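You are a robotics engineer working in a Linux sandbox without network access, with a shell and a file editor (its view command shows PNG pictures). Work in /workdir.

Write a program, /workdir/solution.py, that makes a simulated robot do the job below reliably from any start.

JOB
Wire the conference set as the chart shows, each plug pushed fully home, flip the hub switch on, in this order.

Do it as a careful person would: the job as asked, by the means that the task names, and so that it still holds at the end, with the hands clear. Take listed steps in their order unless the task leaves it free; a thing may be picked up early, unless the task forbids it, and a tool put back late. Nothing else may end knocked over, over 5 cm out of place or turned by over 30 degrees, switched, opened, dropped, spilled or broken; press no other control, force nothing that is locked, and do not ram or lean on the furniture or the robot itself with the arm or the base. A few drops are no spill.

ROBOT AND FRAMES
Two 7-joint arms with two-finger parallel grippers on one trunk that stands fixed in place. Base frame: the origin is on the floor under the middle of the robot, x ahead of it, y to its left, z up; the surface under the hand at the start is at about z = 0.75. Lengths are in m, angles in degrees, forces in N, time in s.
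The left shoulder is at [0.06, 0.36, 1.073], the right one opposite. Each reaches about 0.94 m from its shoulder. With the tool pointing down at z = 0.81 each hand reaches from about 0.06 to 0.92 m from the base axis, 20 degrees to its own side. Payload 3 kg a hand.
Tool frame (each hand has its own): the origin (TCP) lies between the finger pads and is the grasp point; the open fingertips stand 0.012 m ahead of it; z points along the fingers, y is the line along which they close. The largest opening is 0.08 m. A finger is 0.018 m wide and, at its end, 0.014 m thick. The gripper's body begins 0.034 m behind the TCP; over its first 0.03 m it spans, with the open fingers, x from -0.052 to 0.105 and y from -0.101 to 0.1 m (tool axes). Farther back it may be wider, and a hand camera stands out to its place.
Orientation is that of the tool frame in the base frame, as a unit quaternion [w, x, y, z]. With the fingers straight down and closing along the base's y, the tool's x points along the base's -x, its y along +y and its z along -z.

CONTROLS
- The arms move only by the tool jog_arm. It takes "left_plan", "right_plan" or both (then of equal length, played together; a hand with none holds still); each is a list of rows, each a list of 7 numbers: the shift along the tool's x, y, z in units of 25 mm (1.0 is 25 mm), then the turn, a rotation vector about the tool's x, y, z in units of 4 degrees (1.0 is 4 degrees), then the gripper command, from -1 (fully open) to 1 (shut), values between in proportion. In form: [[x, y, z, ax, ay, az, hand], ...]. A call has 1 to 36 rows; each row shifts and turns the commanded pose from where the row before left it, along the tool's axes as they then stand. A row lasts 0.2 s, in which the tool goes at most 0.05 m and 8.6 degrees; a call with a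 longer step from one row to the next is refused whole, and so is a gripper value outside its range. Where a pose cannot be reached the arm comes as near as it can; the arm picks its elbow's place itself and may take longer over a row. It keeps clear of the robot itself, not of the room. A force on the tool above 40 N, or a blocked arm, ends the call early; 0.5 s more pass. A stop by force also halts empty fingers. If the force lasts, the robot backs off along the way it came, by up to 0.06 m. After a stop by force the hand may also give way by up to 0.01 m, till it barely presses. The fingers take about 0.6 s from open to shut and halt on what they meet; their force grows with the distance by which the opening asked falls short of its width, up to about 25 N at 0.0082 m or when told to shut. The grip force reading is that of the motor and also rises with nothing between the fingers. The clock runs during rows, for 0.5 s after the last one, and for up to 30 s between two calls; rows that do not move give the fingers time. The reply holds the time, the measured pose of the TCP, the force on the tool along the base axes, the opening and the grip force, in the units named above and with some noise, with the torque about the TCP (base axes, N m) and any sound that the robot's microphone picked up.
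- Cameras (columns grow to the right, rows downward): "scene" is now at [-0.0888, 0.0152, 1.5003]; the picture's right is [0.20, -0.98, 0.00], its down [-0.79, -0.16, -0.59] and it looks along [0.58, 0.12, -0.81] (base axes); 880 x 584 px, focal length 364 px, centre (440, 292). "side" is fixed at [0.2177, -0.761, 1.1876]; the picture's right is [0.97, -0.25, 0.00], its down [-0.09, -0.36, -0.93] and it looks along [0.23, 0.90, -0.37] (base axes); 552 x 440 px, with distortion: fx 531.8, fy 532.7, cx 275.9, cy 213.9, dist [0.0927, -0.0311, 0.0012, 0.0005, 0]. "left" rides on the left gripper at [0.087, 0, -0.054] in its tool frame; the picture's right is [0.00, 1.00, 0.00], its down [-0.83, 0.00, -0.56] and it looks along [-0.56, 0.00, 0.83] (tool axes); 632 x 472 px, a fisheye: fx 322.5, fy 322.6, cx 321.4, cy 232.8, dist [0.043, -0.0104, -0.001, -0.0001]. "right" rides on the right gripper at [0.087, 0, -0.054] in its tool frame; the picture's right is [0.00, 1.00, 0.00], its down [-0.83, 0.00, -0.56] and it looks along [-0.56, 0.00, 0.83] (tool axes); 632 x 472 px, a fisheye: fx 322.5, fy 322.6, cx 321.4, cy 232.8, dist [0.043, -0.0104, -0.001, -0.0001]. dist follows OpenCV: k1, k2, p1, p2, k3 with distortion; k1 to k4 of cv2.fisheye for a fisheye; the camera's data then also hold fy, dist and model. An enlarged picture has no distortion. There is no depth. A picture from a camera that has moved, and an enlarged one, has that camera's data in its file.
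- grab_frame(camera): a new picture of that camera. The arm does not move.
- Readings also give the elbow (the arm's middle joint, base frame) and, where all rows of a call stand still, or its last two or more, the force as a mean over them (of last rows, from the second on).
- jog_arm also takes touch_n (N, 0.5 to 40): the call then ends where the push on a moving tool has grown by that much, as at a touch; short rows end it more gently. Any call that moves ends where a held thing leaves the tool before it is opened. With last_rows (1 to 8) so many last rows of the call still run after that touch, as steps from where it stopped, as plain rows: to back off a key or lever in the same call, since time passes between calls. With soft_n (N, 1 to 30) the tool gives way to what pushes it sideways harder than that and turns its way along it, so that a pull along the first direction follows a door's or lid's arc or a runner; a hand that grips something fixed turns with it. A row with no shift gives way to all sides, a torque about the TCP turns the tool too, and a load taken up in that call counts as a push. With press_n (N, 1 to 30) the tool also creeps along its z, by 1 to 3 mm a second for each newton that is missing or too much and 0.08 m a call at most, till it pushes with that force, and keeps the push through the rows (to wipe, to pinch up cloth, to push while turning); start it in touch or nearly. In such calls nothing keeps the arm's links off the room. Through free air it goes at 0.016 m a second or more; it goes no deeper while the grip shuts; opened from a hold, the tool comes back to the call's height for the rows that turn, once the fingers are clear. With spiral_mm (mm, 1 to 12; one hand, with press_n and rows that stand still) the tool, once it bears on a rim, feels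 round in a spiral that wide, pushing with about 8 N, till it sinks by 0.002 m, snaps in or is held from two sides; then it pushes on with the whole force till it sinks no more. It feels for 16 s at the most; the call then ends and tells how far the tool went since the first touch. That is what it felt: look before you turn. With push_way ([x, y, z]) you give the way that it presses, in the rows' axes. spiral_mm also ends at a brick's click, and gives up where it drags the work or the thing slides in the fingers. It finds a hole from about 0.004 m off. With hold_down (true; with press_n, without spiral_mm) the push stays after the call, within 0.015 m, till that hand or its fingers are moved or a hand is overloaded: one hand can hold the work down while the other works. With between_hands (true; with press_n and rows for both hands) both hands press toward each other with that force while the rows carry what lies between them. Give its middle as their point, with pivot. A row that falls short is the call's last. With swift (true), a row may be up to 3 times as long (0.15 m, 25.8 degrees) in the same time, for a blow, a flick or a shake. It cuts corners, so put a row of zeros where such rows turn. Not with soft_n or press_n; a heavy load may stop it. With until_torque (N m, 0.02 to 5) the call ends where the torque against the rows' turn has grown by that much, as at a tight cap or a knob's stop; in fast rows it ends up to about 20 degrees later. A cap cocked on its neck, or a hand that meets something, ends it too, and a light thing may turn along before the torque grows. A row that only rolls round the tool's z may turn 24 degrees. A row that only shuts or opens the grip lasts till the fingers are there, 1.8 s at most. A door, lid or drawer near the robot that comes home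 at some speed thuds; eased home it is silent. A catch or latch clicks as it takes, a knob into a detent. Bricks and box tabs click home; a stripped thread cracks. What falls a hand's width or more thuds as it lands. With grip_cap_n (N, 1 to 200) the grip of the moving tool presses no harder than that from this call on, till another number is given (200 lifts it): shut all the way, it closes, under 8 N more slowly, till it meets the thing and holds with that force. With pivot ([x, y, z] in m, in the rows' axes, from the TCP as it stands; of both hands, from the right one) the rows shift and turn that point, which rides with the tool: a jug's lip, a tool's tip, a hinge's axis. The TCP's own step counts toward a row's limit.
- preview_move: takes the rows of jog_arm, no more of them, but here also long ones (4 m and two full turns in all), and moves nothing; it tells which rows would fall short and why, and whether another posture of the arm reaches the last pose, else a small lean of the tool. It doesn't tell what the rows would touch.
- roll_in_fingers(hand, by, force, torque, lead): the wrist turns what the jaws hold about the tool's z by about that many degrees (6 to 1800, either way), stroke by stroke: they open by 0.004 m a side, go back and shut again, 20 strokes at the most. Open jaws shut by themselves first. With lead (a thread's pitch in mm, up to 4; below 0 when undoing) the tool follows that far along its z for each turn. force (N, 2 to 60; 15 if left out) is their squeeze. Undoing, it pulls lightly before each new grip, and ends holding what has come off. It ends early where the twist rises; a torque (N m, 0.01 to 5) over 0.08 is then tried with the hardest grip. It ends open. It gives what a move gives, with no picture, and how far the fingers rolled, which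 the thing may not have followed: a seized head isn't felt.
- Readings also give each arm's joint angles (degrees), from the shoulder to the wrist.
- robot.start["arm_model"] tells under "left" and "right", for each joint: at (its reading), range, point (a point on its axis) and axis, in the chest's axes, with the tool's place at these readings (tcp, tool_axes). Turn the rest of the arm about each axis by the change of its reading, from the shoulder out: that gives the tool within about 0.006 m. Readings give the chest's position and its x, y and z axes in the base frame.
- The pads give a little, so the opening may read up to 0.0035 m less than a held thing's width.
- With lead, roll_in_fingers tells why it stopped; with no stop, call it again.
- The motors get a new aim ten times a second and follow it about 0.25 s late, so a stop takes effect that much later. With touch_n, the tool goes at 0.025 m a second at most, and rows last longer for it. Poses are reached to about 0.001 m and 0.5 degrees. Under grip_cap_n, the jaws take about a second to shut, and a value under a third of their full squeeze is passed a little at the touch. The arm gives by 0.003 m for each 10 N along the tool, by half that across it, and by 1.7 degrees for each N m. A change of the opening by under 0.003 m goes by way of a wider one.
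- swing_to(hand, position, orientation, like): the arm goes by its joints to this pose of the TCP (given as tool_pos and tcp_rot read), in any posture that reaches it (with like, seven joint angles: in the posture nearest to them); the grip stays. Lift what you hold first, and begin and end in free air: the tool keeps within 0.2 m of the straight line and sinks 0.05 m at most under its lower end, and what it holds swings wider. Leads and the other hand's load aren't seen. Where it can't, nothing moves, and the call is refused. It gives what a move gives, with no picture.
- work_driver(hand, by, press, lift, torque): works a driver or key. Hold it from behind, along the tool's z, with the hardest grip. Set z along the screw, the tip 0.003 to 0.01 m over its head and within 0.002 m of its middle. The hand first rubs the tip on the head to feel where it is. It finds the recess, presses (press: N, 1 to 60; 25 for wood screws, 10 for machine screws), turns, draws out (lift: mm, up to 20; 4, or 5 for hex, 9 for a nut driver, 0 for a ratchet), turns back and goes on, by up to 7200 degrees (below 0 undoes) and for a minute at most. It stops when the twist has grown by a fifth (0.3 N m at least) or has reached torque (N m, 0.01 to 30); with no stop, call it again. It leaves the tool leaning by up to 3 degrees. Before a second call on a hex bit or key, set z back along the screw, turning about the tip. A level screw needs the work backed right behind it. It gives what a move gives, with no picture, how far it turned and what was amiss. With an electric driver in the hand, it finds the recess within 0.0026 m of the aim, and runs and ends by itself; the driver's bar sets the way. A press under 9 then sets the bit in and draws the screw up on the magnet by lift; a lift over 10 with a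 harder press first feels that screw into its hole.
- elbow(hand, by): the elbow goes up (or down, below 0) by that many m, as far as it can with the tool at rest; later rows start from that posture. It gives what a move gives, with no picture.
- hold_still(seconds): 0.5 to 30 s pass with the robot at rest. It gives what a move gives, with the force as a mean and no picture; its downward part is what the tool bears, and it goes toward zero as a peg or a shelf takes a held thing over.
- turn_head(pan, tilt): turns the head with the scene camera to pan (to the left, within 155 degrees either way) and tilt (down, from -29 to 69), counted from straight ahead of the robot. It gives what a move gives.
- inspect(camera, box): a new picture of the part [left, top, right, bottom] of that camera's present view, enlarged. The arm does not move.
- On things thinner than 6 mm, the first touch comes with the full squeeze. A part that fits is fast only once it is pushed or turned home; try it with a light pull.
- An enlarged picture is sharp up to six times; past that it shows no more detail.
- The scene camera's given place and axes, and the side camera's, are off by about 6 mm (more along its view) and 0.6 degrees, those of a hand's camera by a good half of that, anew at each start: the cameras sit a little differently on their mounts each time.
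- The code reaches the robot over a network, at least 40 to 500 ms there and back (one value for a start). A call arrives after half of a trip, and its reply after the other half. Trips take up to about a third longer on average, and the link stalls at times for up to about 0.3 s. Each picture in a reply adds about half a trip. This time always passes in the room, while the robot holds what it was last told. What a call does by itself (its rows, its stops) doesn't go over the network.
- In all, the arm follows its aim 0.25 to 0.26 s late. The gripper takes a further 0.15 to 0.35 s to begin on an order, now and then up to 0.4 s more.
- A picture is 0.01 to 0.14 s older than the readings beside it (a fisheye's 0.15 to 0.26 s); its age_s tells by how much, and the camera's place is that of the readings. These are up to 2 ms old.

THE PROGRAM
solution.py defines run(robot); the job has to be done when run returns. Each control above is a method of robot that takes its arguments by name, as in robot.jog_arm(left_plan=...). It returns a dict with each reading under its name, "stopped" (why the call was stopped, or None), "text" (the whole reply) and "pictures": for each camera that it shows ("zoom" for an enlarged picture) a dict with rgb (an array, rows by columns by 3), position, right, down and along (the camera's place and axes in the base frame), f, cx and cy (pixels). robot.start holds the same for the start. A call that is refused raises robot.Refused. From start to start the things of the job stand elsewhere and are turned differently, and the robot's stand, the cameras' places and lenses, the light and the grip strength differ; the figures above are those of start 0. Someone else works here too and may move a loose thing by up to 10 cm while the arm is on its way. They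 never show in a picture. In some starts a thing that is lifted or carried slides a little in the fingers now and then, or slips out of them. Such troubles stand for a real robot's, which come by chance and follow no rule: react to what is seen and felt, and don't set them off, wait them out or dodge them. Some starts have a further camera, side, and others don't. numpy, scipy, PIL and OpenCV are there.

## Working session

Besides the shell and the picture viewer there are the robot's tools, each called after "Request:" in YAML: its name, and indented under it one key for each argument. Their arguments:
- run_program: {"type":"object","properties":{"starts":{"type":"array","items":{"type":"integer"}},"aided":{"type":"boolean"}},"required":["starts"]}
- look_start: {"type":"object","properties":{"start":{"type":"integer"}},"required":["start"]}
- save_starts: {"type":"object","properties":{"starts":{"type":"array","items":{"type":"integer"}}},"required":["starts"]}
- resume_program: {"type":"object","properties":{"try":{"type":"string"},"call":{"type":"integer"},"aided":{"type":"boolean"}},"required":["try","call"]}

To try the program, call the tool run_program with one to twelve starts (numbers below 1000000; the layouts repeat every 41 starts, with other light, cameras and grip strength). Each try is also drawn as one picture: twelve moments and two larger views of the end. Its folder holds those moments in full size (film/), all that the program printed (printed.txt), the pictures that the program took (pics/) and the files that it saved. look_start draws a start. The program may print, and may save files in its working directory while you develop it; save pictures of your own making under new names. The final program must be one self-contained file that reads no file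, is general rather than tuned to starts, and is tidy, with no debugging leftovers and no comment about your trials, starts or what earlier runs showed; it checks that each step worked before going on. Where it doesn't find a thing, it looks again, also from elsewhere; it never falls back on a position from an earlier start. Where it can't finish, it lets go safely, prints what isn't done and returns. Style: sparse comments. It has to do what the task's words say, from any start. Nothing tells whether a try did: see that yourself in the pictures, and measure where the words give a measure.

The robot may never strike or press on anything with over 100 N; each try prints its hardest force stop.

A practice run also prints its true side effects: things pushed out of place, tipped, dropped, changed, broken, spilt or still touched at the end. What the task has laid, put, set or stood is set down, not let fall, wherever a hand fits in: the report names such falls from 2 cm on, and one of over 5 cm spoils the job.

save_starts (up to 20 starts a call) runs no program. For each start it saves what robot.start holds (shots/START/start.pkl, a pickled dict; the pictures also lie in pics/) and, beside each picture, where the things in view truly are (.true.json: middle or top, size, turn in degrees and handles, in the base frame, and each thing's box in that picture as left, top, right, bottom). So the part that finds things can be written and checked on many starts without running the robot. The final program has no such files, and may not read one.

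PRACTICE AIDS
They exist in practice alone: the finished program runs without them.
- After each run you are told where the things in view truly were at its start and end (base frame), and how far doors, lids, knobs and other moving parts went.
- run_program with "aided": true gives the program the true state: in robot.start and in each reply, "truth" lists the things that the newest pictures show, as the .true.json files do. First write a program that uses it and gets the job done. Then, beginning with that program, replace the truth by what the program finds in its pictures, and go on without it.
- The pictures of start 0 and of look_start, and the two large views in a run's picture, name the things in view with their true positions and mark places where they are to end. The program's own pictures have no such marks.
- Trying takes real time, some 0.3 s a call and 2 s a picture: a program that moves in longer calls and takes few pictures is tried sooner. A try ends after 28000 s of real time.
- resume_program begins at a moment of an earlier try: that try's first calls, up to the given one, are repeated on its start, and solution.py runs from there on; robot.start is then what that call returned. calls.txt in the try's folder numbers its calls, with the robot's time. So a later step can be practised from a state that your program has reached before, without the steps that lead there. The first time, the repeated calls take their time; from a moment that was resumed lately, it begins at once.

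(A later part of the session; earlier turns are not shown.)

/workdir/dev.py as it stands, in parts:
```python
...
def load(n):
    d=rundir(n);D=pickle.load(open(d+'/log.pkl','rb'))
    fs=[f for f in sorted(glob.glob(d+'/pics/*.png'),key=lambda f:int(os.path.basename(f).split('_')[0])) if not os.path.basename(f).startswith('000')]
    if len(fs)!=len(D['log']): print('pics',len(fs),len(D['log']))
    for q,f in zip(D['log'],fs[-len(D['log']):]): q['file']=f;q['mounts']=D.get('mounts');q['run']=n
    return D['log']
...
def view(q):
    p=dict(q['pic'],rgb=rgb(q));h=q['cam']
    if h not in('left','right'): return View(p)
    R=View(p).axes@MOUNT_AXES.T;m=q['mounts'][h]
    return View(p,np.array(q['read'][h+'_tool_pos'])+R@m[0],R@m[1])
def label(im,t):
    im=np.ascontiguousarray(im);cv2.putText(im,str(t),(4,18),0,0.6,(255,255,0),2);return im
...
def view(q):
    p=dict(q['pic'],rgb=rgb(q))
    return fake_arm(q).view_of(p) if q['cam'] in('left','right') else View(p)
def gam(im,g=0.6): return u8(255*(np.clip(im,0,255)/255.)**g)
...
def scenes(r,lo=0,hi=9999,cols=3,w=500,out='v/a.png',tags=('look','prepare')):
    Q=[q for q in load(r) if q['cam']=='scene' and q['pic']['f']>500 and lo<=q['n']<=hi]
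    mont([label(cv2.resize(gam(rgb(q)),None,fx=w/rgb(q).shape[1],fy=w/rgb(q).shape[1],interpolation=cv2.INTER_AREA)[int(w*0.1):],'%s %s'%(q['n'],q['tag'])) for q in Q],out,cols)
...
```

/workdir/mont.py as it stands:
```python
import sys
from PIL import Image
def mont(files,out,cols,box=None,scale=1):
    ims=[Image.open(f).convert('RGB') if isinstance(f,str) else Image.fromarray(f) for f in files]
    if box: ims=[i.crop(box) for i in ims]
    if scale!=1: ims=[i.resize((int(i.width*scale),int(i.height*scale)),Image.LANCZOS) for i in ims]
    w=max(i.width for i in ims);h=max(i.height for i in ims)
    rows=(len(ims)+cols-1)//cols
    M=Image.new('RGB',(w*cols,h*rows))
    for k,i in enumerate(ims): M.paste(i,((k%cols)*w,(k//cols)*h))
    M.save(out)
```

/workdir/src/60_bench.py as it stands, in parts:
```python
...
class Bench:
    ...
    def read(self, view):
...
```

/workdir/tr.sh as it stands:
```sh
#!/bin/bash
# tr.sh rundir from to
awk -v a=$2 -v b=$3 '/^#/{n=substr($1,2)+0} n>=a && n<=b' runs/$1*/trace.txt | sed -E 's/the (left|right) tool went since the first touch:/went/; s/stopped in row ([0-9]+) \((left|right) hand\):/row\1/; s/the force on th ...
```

```bash
cd /workdir && python - <<'E'
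exec(open('dev.py').read())
scenes(28,40,460,cols=4,w=450)
ims=[]
for q in load(28):
    if q['tag']=='sight_socket white' and q['n']<230:
        v=view(q);im=gam(v.rgb);ims.append(label(cv2.resize(im,(350,350)),q['n']))
mont(ims[:8],'v/b.png',4)
E
./tr.sh 028 126 139 | cut -c1-170
```

```text
#126 273.4 l make_room [ 599.8 364.9 1369.4] F [1.3, 0.1, -0.6] w 0.07 
#127 276.0 r hover [412.7 29.8 979.8] F [0.6, -0.5, 0.0] w 0.0192 [ 54 -3 -6 147 -2 11 2] e-314 [ 55 -3 -7 147 -1 11 1]
#128 277.6 r hover [413.4 29.4 844.1] F [-0.2, -0.2, -0.4] w 0.0275 [ 47 19 2 146 6 -10 -5] e-224 
 > fit_plug white S([421.3 43.3] 48.0 0.76)
 > best_grip white device Grip(r [409. 33.] yaw 48 p25 roll -8 style (False, 25, 0) hold [-30. 0. 11.6])
#130 280.2 r set_fingers [409.8 32.2 784.5] F [0.0, 0.7, -0.4] w 0.0275 
#131 282.6 r set_fingers [410. 31.5 769.5] F [-0.1, 0.0, 0.1] w 0.0275 
#132 283.9 r pick_up [409.9 31.7 769.8] F [0.1, 0.2, 0.6] w 0.0161 
#133 286.8 r pick_up [410.7 31.6 825.3] F [-0.1, -0.4, -0.1] w 0.0161 
 > pick_up white device Grip(r [410. 32.] yaw 48 p25 roll -8 style (False, 25, 0) hold [-30. 0. 13.4])
#134 290.3 r sight_socket [513.4 263.1 884. ] F [0.7, -0.5, -0.4] w 0.0161 [ 96 63 -54 81 35 44 44] e-50 
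 > find_socket white None
#136 292.9 r sight_socket [512.3 353.4 884.9] F [-0.7, 0.9, -0.1] w 0.0161 [ 79 78 -51 38 30 63 58] e-56 
 > find_socket white None
#138 295.6 r lay_down [460.5 278.7 785. ] F [-0.5, 0.5, 0.9] w 0.0161 
#139 297.8 r lay_down [460.9 277.9 769.4] F [0.6, -0.3, 0.5] w 0.0161 touch
```

View /workdir/v/a.png

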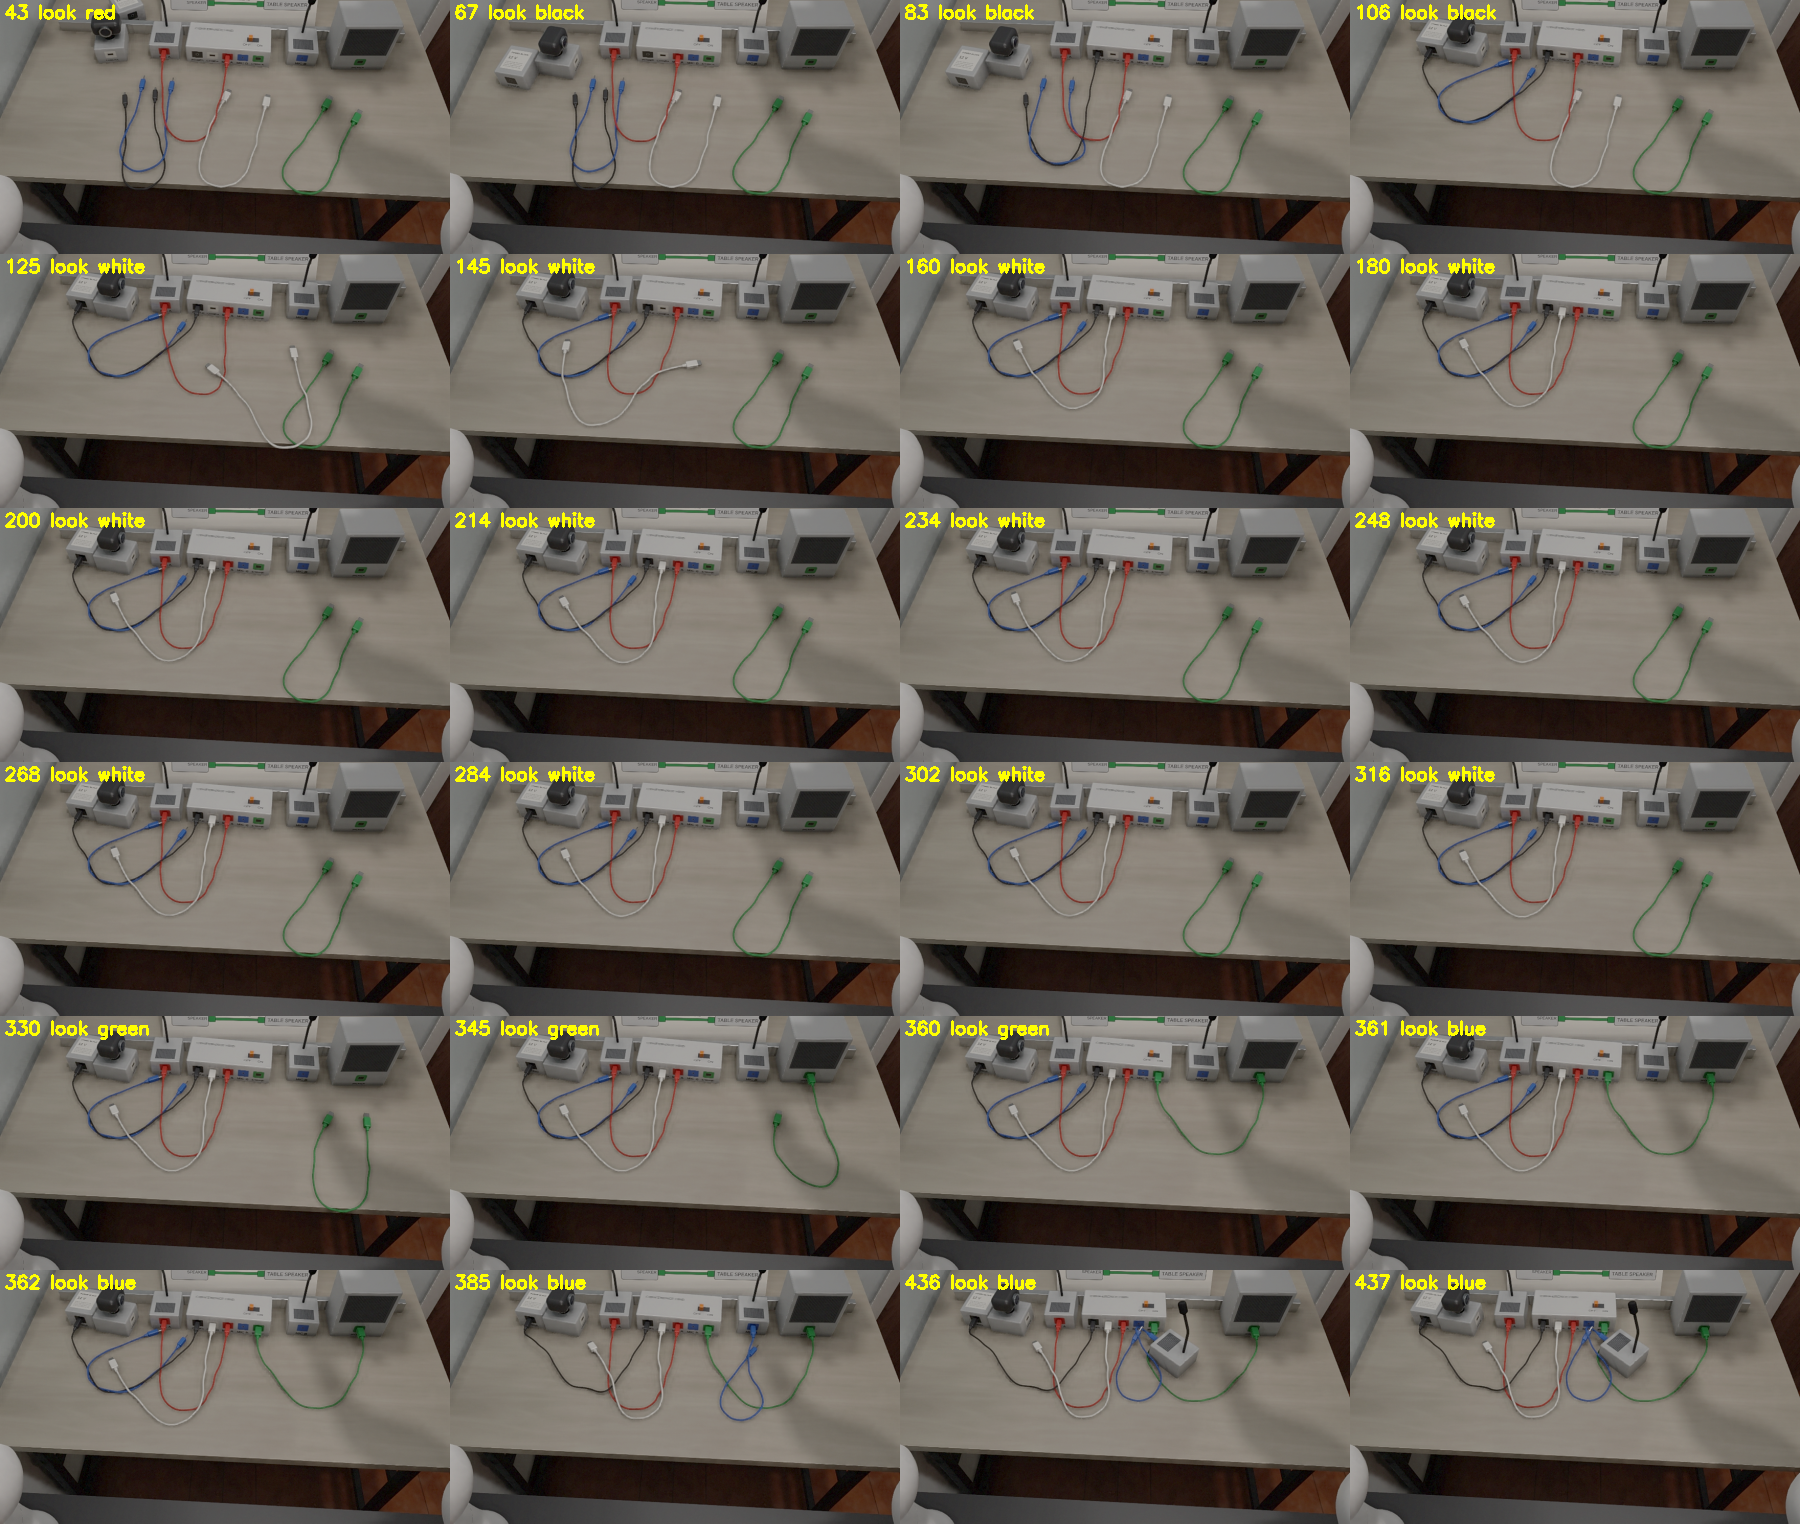

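View /workdir/v/b.png

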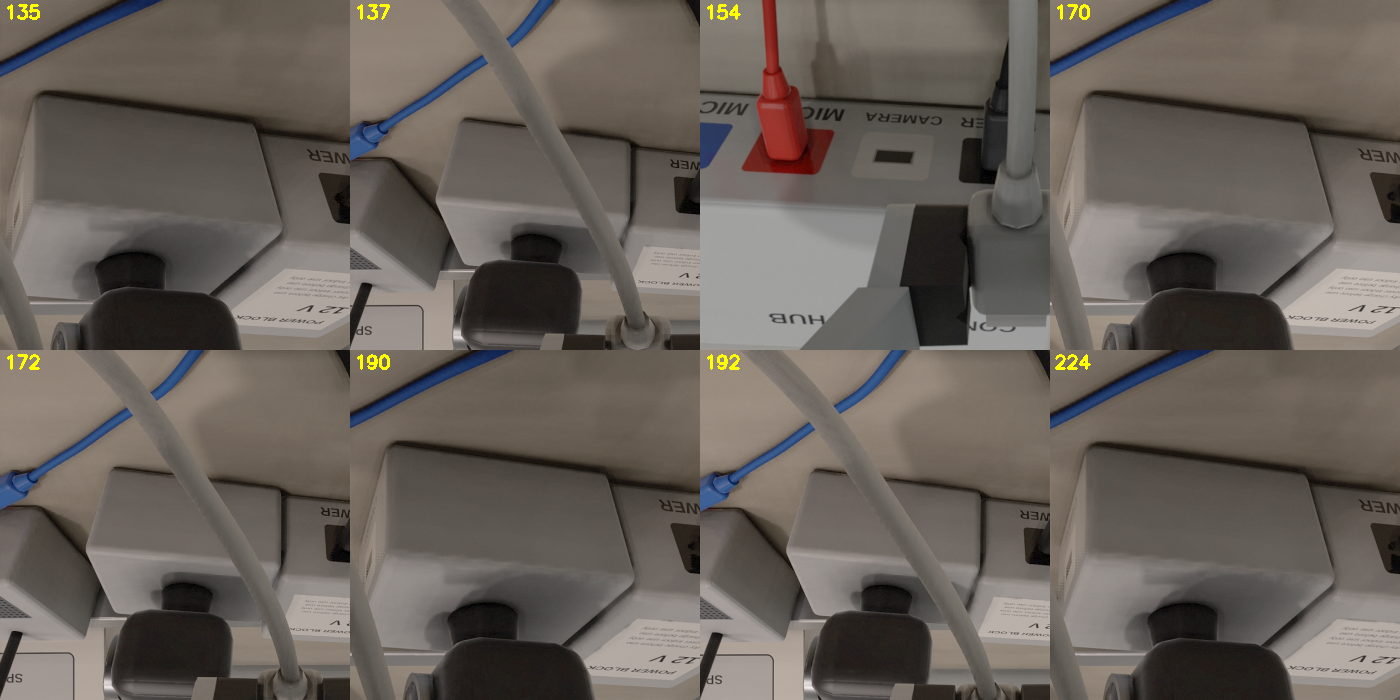

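```bash
cd /workdir && wc -l src/*.py && cat src/80_job.py
```

```text
   144 src/10_base.py
    43 src/20_mount.py
    92 src/30_socket.py
    41 src/35_block.py
   133 src/40_plug.py
    68 src/45_joints.py
   118 src/50_arm.py
   154 src/60_bench.py
    52 src/65_trace.py
   247 src/70_plan.py
   129 src/72_tow.py
    13 src/75_switch.py
   431 src/80_job.py
    59 src/base0.py
    25 src/e1.py
    29 src/e2.py
    66 src/e3.py
    95 src/e4.py
    50 src/e5.py
    71 src/rec.py
     1 src/x1.py
    17 src/x2.py
     7 src/x3.py
    28 src/x4.py
    26 src/x5.py
    18 src/x6.py
  2157 total
ORDER = ("red", "black", "white", "green", "blue")
TRIES = 12
ROUNDS = 3
HOVER = 0.08
# Where a pin feels for its socket, in mm (ahead, left, up) from where it was seen.
FEELS = np.array([(0, 0, 0), (0, 0, 3), (0, -2.2, 0.5), (0, 2.2, 0.5), (0, 0, -2.8), (0, 0, 6)]) * MM
REST_POSTURE = np.array([0, -30, 0, 127, 0, 84, 0])


class Job:
    def __init__(self, robot):
        self.robot = robot
        self.arms = [Arm(robot, "left"), Arm(robot, "right")]
        self.bench = Bench(robot)
        self.grips_tried, self.cables_tried = Counter(), []
        self.snapped, self.loose = set(), []
        self.switched_on = False

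    def other(self, arm):
        return self.arms[arm is self.arms[0]]

    def rise(self, arm):
        if arm.aim[2] < SAFE_HEIGHT - 0.01:
            arm.go(at_height(arm.aim, SAFE_HEIGHT), step=0.048)

    def rest_place(self, arm):
        return np.array([0.45, self.bench.middle + 0.35 * arm.sign, 1.22])

    def rest(self, arm):
        """Takes an empty hand up, out of the head camera's view and the other arm's way."""
        if np.linalg.norm(arm.aim - self.rest_place(arm)) > 0.03:
            self.rise(arm)
            arm.swing(self.rest_place(arm), tool_axes(), REST_POSTURE)

    def make_room(self, arm, path):
        """Takes a resting hand farther off if the other one's path comes near it."""
        place = self.rest_place(arm)
        if min(abs(point[1] - place[1]) for point, _ in path) < 0.25 and np.linalg.norm(arm.aim - place) < 0.03:
            arm.swing(place + ([0.15, 0, 0.15] if arm.side == "left" else [0.05, -0.15, 0.15]), tool_axes(), REST_POSTURE)

    def look(self):
        for arm in self.arms:
            self.rest(arm)
        self.bench.look()

    def hand_view(self, arm):
        return arm.look(np.array([0.48, self.bench.middle + 0.2 * arm.sign, TABLE]), 0.27)

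    def look_until(self, found):
        """Looks with each hand's camera from two places, till found() holds."""
        for x, arm in product((0.45, 0.38), self.arms):
            if found():
                break
            arm.go([x, self.bench.middle + 0.2 * arm.sign, 1.1], still=2)
            self.bench.read(self.hand_view(arm))
            self.rest(arm)
        return found()

    def prepare(self):
        for arm in self.arms:
            self.rest(arm)
            arm.set_width(0.03)
            arm.calibrate() or arm.calibrate()
        self.bench.look()
        if self.bench.hub:
            self.bench.align([self.hand_view(arm) for arm in self.arms])
        return self.look_until(lambda: self.bench.hub)

    def hover(self, arm, path, posture, width):
        """Brings the empty hand over the start of a path, in a posture that suits all of it."""
        self.make_room(self.other(arm), path)
        here = [(arm.aim, arm.aim_axes), (path[1][0] + HOVER * UP, path[1][1])]
        if arm.aim[2] < SAFE_HEIGHT - 0.01 and arm.linkage.ease(arm.joints, here + path[1:], self.bench.wall) > EASY:
            return True
        self.rise(arm)
        return arm.swing(*path[0], posture) and arm.follow(here[1:], width=width, step=0.048, still=1)

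    def set_fingers(self, arm, place, axes, width, feel):
        """Brings the open fingers down to a place, or on to the table; tells how far above the place they ended."""
        if not arm.follow([(place + up * MM * UP, axes) for up in (50, 26, 21, 18, 16)], width, 0.025):
            return np.inf
        heights = np.r_[4, 3, 2, np.arange(1.2, -8 if feel else 1, -0.8)] * MM + place[2]
        touched = not arm.follow([(at_height(arm.aim, z), axes) for z in heights], step=0.003, touch_n=3)
        short = arm.position[2] - place[2]
        if touched:
            if feel and not arm.felt_table and abs(short) < 2 * MM:
                arm.table, arm.felt_table = arm.table + short, True
            arm.shift(0.3 * MM * UP)
        return short

    def pick_up(self, colour, plug, end):
        """Takes hold of a plug, if it can for that end's socket, and lifts it; None if the hand stays empty."""
        bench, kind = self.bench, KINDS[colour]
        grip = best_grip(bench, self.arms, colour, plug, end, self.grips_tried)
        if grip is None or not self.hover(grip.arm, route(bench, grip), grip.posture, grip.width):
            return None
        arm = grip.arm
        guess = plug._replace(point=at_height(plug.point, arm.table + kind.height / 2 * MM))
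        view = arm.look(guess.point - 0.008 * heading(plug.yaw), 0.065)
        plug = fit_plug(view, colour, guess)
        if plug.score < 0.35:
            return None
        grip = best_grip(bench, [arm], colour, plug, end, self.grips_tried,
                         find_strands(bench, view, colour, plug, plug.point - guess.point))
        if grip is None:
            return None
        self.grips_tried.update([grip.style, grip.socket is None])
        feel = not (arm.felt_table or grip.pitch > 10 or abs(grip.axes[2, 1]) > 0.01)
        if (self.hover(arm, route(bench, grip), grip.posture, grip.width)
                and self.set_fingers(arm, grip.place, grip.axes, grip.width, feel) < (7 - grip.pitch / 6) * MM):
            arm.set_width(0)
            if self.holds(grip):
                raised = arm.position[2] - grip.place[2] - (arm.table + kind.height / 2 * MM - guess.point[2])
                grip = grip._replace(place=arm.position, hold=grip.hold + raised * UP)
                arm.follow(lift_path(bench, grip), step=0.02)
                return grip
            arm.set_width(grip.width)
        arm.shift(0.04 * UP, step=0.02)
        return None

    def holds(self, grip):
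        return abs(grip.arm.opening / MM + 1.1 - KINDS[grip.colour].width) < 1.4

    def lay_down(self, grip, wanted):
        """Sets a held plug down on a free spot."""
        arm, spot, axes = grip.arm, free_spot(self.bench, grip, wanted), tool_axes(0, grip.pitch)
        arm.follow([(at_height(spot, CARRY_HEIGHT), axes), (at_height(spot, arm.table + 0.035), axes)], step=0.02)
        arm.go(at_height(arm.aim, arm.table + tip_depth(grip.pitch) + MM), step=0.003, touch_n=3)
        arm.set_width(grip.width)
        arm.shift(0.04 * UP, step=0.02)

    def pull_out(self, colour):
        """Draws a lead out from among the others by its cable and lays it down on top; tells whether that worked."""
        tow = best_tow(self.bench, self.arms, colour, self.cables_tried)
        if tow is None:
            return False
        arm, (place, axes) = tow.arm, tow.draw[0]
        self.cables_tried.append(place)
        if not self.hover(arm, from_above(tow.draw + tow.lay), tow.posture, CABLE_OPENING):
            return False
        guess = tow.cable._replace(point=at_height(place, arm.table + 2 * MM))
        cable = fit_cable(arm.look(guess.point, 0.05), colour, guess)
        if cable.score < 0.35:
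            return False
        place, axes = at_height(cable.point, place[2]), frame(cable.yaw - guess.yaw) @ axes
        done = False
        if self.set_fingers(arm, place, axes, CABLE_OPENING, True) < 6 * MM:
            arm.set_width(0)
            if 1.5 * MM < arm.opening < 5 * MM:
                done = arm.follow(tow.draw[1:], step=0.005, touch_n=4) and arm.follow(tow.lay, step=0.012)
                if not done and arm.opening > 1.5 * MM:
                    arm.go(place + 0.05 * UP, axes, step=0.005, touch_n=4)
            arm.set_width(0.07 if arm.aim[2] > place[2] + 0.015 else CABLE_OPENING)
        arm.shift(0.04 * UP, step=0.02)
        return done

    def sight_socket(self, grip, end):
        """Looks at a socket past the held plug, from one side and then from the other."""
        arm, guess = grip.arm, self.bench.socket(grip.colour, end)
        guess = guess._replace(point=at_height(guess.point, arm.table + SOCKET_HEIGHT))
        side = near_side(self.bench, grip, guess)
        for side, radius in ((side, 0.06), (-side, 0.08)):
            if not arm.follow(sight_path(self.bench, grip, guess, side), step=0.025, still=1):
                break
            if socket := find_socket(arm.look(guess.point, radius), grip.colour, guess, radius / 3, radius / 3):
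                self.bench.set_socket(grip.colour, end, socket)
                return socket
        return None

    def push_in(self, grip, socket, offsets):
        """Pushes the plug at its socket from each offset in turn; tells whether its pin went in."""
        arm, way, (*lead_in, (start, axes)) = grip.arm, heading(socket.yaw), entry_path(grip, socket)
        arm.snapped = False
        for offset in offsets:
            place = start + frame(socket.yaw) @ offset
            if not arm.close_in(lead_in + [(place, axes)], way):
                break
            stroke = (self.bench.rear + 0.02 - place[0]) * way
            arm.follow([(place + MM * way, axes), (place + stroke, axes)], step=0.002, touch_n=15)
            if not arm.snapped:
                arm.go(place + stroke, axes, step=0.002, touch_n=15)
            if arm.snapped or self.pin_is_in(arm, way):
                return True
            lead_in, start = [], start + ((arm.position - start) @ way - 5 * MM) * way
        arm.shift(-(KINDS[grip.colour].pin + 8) * MM * way, step=0.005)
        arm.shift(0.04 * UP - 0.01 * way, step=0.02)
        return False

    def pin_is_in(self, arm, way):
        """A plug that is in its socket can't rise without the device."""
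        place = arm.aim
        free = arm.shift(6 * MM * UP - MM * way, step=0.0015, still=3, touch_n=6) and arm.force[2] > -1.6
        arm.go(place, step=0.003)
        return not free

    def push_by_boot(self, grip, way):
        """Takes a new hold behind a plug that is partly in, so that the hand neither cocks it nor meets the device."""
        arm = grip.arm
        arm.set_width((KINDS[grip.colour].width + 6) * MM)
        arm.shift(-(boot_hold(grip.pitch) + grip.hold[0]) * way + (3 * MM - grip.hold[2]) * UP, step=0.01)
        arm.set_width(0)
        for force in (16, 26):
            if arm.opening > 2 * MM and not arm.snapped:
                arm.shift(0.04 * way, step=0.0015, touch_n=force)

    def let_go(self, arm, colour):
        arm.set_width((KINDS[colour].width + 7) * MM)
        arm.follow(exit_path(arm.aim, arm.aim_axes), step=0.03)

    def hoist(self, grip):
        draw, lay = hoist_paths(self.bench, grip)
        self.make_room(self.other(grip.arm), draw + lay)
        hangs_free = grip.arm.follow(draw, step=0.005, touch_n=4)
        if self.holds(grip):
            grip.arm.follow(lay if hangs_free else lay[-1:], step=0.012)

    def wire_end(self, colour, end, plug, buried):
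        """Tries to seat one plug of a lead; tells whether the plug could be picked up."""
        grip = self.pick_up(colour, plug, end)
        if grip is None:
            return False
        bench, arm = self.bench, grip.arm
        if buried and self.holds(grip):
            self.hoist(grip)
        for offsets in (FEELS[:1], FEELS) if grip.socket and self.holds(grip) else ():
            socket = self.sight_socket(grip, end)
            if socket is None or not self.holds(grip):
                break
            if self.push_in(grip, socket, offsets):
                way = heading(socket.yaw)
                front = at_height(arm.position - frame(socket.yaw) @ grip.hold, socket.point[2])
                bench.set_socket(colour, end, socket._replace(point=front + max((socket.point - front) @ way, 0) * way))
                bench.plugged.add((colour, end))
                if not arm.snapped:
                    self.push_by_boot(grip, way)
                self.grips_tried.clear()
                self.let_go(arm, colour)
                if arm.snapped:
                    self.snapped.add((colour, end))
                else:
                    self.snapped.discard((colour, end))
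                    self.check_plugs([(colour, end)])
                return True
        if arm.opening > 2 * MM:
            toward = np.clip(bench.socket(colour, end).point[1] - arm.position[1], -0.08, 0.08)
            self.lay_down(grip, np.array([0.46, arm.position[1] + toward, TABLE]))
        return True

    def wire_lead(self, colour):
        """A lead that lies under a wired one, or whose plugs can't be picked up twice running, is pulled out first."""
        bench = self.bench
        self.grips_tried, self.cables_tried = Counter(), []
        buried = len(bench.open_ends(colour)) == 2 and bench.crosses_wired_lead(colour)
        misses = 2 * buried
        for _ in range(TRIES):
            if not bench.open_ends(colour):
                return
            if colour == "black" and colour not in bench.devices:
                self.fetch_block()
            elif not self.look_until(lambda: colour in bench.devices and len(bench.lines[colour])):
                return
            elif (self.wire_end(colour, *pairings(bench, colour)[-misses], buried) if misses < 2 and bench.loose[colour]
                  else self.pull_out(colour)):
                misses, buried = 0, False
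            else:
                misses = (misses + 1) % 4
            self.look()

    def is_home(self, colour, end):
        """Looks down on a seated plug, notes where it is and tells whether its body is up against the device."""
        socket = self.bench.socket(colour, end)
        arm = nearer_arm(self.bench, self.arms, socket)
        socket = socket._replace(point=at_height(socket.point, arm.table + SOCKET_HEIGHT))
        self.rest(self.other(arm))
        self.rise(arm)
        arm.go(at_height(socket.point + [0.04, 0, 0], SAFE_HEIGHT + 0.015), tool_axes(), still=1)
        view = arm.look(socket.point - HALF_BODY * heading(socket.yaw), 0.055)
        plug = fit_seated_plug(view, colour, socket)
        if plug.score < 0.25:
            return False
        front = fit_front(view, plug)
        self.bench.set_socket(colour, end, plug._replace(yaw=(front or plug).yaw))
        return front is not None and np.linalg.norm(front.point - plug.point) < 0.9 * MM

    def press_home(self, colour, end):
        """Presses a seated plug again by its boot; tells whether it snaps in, or stands firm where it once did."""
        bench = self.bench
        grip = boot_grip(bench, self.arms, colour, end)
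        if grip is None or not self.hover(grip.arm, from_above([(grip.place, grip.axes)]), grip.posture, grip.width):
            return False
        arm = grip.arm
        firm = arm.snapped = False
        if self.set_fingers(arm, grip.place, grip.axes, grip.width, False) < 5 * MM:
            arm.set_width(0)
            if arm.opening > 2 * MM:
                firm = not arm.shift((bench.rear - 0.02 - grip.place[0]) * heading(grip.socket.yaw), step=0.0015,
                                     touch_n=14 if (colour, end) in self.snapped else 22)
        if arm.snapped:
            self.snapped.add((colour, end))
        self.let_go(arm, colour)
        return arm.snapped or firm and (colour, end) in self.snapped

    def check_plugs(self, ports):
        """Presses those plugs home that haven't snapped in or stand off; returns the ones that stay loose."""
        loose = [port for port in sorted(ports, key=lambda port: -self.bench.socket(*port).point[1])
                 if not (self.is_home(*port) and port in self.snapped or self.press_home(*port))]
        if loose:
            self.look()
            self.bench.plugged -= self.bench.empty.keys() & loose
        return loose

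    def unfinished(self):
        return [port for port in product(KINDS, ENDS) if port not in self.bench.plugged or port in self.loose]

    def work(self):
        for _ in range(ROUNDS if self.prepare() else 0):
            for colour in ORDER:
                self.wire_lead(colour)
            self.loose = self.check_plugs(self.bench.plugged)
            if not self.unfinished():
                self.switch_on()
                return

    def switch_on(self):
        """Slides the switch over with the outside of a finger, so that the hand keeps off the microphones."""
        arm, hub = self.arms[1], self.bench.hub
        for _ in range(4):
            axes, right = tool_axes(hub.yaw, 8), heading(hub.yaw - 90)
            above = hub.point + frame(hub.yaw) @ [-0.03, -0.04, 0.12]
            arm.follow([(at_height(above, SAFE_HEIGHT), axes), (above, axes)], width=0.05, still=1)
            view = arm.look(hub.point + frame(hub.yaw) @ SWITCH_PLACE, 0.05)
            slider = find_slider(view, hub)
            if slider is None:
                continue
            if (slider - hub.point) @ right + SWITCH_PLACE[1] > 0.7 * SWITCH_TRAVEL:
                self.switched_on = True
                return
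            start = at_height(slider - 0.05 * right - 0.002 * heading(hub.yaw), arm.table + 0.073)
            arm.follow([(start + 0.04 * UP, axes), (start + 0.015 * UP, axes)], step=0.02)
            if arm.go(start, step=0.004, touch_n=4):
                arm.shift((SWITCH_TRAVEL + 0.012) * right, step=0.002, touch_n=5)
                arm.shift(-0.006 * right)
            arm.shift(0.04 * UP, step=0.02)

    def sight_block(self, block):
        arm = self.arms[0]
        arm.go([block.point[0] - 0.03, self.bench.middle + 0.35, TABLE + 0.18], tool_axes(), width=0.08, still=1)
        block = find_block(arm.look(block.point, 0.11), block.point, 0.06, block.yaw + np.arange(-40, 41, 5))
        return block if block.score > 0.62 else None

    def rake_block(self, block):
        """Draws the power block sideways from beside the chart, where the hand has no room."""
        arm, axes = self.arms[0], tool_axes(-90, 15)
        extent = np.abs(frame(block.yaw)[1, :2]) @ BLOCK_SIZE[:2] / 2
        hook = block.point + [0.004, -extent - 0.01, 0.002]
        arm.follow([(block.point + [0, 0.03, 0.08], axes), (block.point + [0.004, -0.01, 0.022], axes)], width=0)
        if arm.follow([(hook + 0.02 * UP, axes), (hook, axes)], step=0.005, touch_n=5):
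            arm.shift([0, self.bench.middle + 0.31 - hook[1], 0], step=0.005, touch_n=20)
        arm.follow([(arm.position - [0, 0.004, 0], axes), (arm.position + 0.07 * UP, axes)])

    def fetch_block(self):
        """Brings the power block from behind the rail, where no plug fits in, to the end of the row."""
        arm, bench = self.arms[0], self.bench
        goal = np.array([0.55, bench.middle + BLOCK_SLOT, TABLE + BLOCK_SIZE[2]])
        for colour, plugs in bench.loose.items():
            for plug in plugs:
                if abs(plug.point[1] - goal[1]) < 0.07 and plug.point[0] > goal[0] - 0.082:
                    if grip := self.pick_up(colour, plug, None):
                        self.lay_down(grip, np.array([goal[0] - 0.11, *plug.point[1:]]))
                    else:
                        self.pull_out(colour)
                    return
        middle = np.array([0.72, bench.middle + 0.35, goal[2]])
        block = find_block(bench.head_view(self.robot.grab_frame(camera="scene")["pictures"]["scene"], bench.camera_error),
                           middle, 0.16, np.arange(-60, 61, 5))
        arm.go([0.55, middle[1], TABLE + 0.25])
        block = self.sight_block(block if block.score > 0.55 else Sighting(middle, 0, 0))
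        if block and block.point[0] < bench.rear + 0.09:
            front = block.point - BLOCK_SIZE[0] / 2 * heading(block.yaw)
            bench.set_socket("black", "device", block._replace(point=at_height(front, TABLE + SOCKET_HEIGHT)))
            return
        if block and block.point[1] < bench.middle + 0.335:
            self.rake_block(block)
            block = self.sight_block(block._replace(point=block.point + [0, 0.04, 0]))
        if not block or block.point[1] < bench.middle + 0.335:
            return
        axes = tool_axes(block.yaw, -12)
        arm.close_in([(block.point + 0.07 * UP, axes), (block.point + 0.022 * UP, axes)], -UP)
        arm.follow([(block.point + 0.02 * UP, axes), (block.point - 0.006 * UP, axes)], step=0.004, touch_n=6)
        if arm.position[2] < block.point[2] + 2 * MM:
            arm.set_width(0)
            if abs(arm.opening - BLOCK_SIZE[1]) < 3 * MM:
                self.carry_block(goal)
            else:
                arm.set_width(0.08)

    def carry_block(self, goal):
        arm, axes, height = self.arms[0], tool_axes(0, -12), goal[2] + 0.06
        if not arm.follow([(at_height(arm.aim, height), arm.aim_axes), (at_height(goal + [0.19, 0, 0], height), axes),
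                           (at_height(goal, height), axes), (goal + 0.01 * UP, axes)], step=0.012) and arm.opening < 0.06:
            return
        arm.shift(-0.03 * UP, step=0.002, touch_n=4)
        arm.set_width(0.08)
        # Held by its front, the block slides into the row without the hand meeting the camera beside it.
        arm.go(arm.position - [0.036, 0, 0.006], tool_axes(0, 12), step=0.01)
        arm.set_width(0)
        arm.go([self.bench.devices.get("white", self.bench.hub).point[0], *arm.aim[1:]], step=0.005)
        arm.set_width(0.08)
        arm.shift([-0.03, 0, 0.03], step=0.02)

    def finish(self):
        for arm in self.arms:
            if arm.width == 0 and arm.opening > 2 * MM:
                arm.go(at_height(arm.aim, arm.table + 0.013), step=0.005, touch_n=3)
                arm.set_width(min(arm.opening + 0.008, 0.08))
            self.rest(arm)

    def report(self):
        left = [f"{colour} lead at the {end}" for colour, end in self.unfinished()]
        left += [] if self.switched_on else ["hub switch"]
        print("Not done: " + ", ".join(left) if left else "All ten plugs are home and the hub is switched on.")


def run(robot):
    job = Job(robot)
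    for step in (job.work, job.finish):
        try:
            step()
        except robot.Refused as refusal:
            print("The robot refused a call:", refusal)
    job.report()
```

```bash
cd /workdir; cat tr.sh; cat build.sh
```

```text
#!/bin/bash
# tr.sh rundir from to
awk -v a=$2 -v b=$3 '/^#/{n=substr($1,2)+0} n>=a && n<=b' runs/$1*/trace.txt | sed -E 's/the (left|right) tool went since the first touch:/went/; s/stopped in row ([0-9]+) \((left|right) hand\):/row\1/; s/the force on the tool passed its limit at/LIMIT/; s/; the commanded pose.*//; s/\(the readings.*//; s/it sank and bears again, or is held from two sides/sank/; s/hardest press of base, trunk or arm so far:/HP/; s/ +/ /g' | cut -c1-200
#!/bin/sh
# build.sh final | build.sh dev [extra.py]
cd /workdir
if [ "$1" = final ]; then cat src/[0-9]*.py > solution.py; else cat src/[0-9]*.py src/rec.py $2 > solution.py; fi
python -c "import solution"
```

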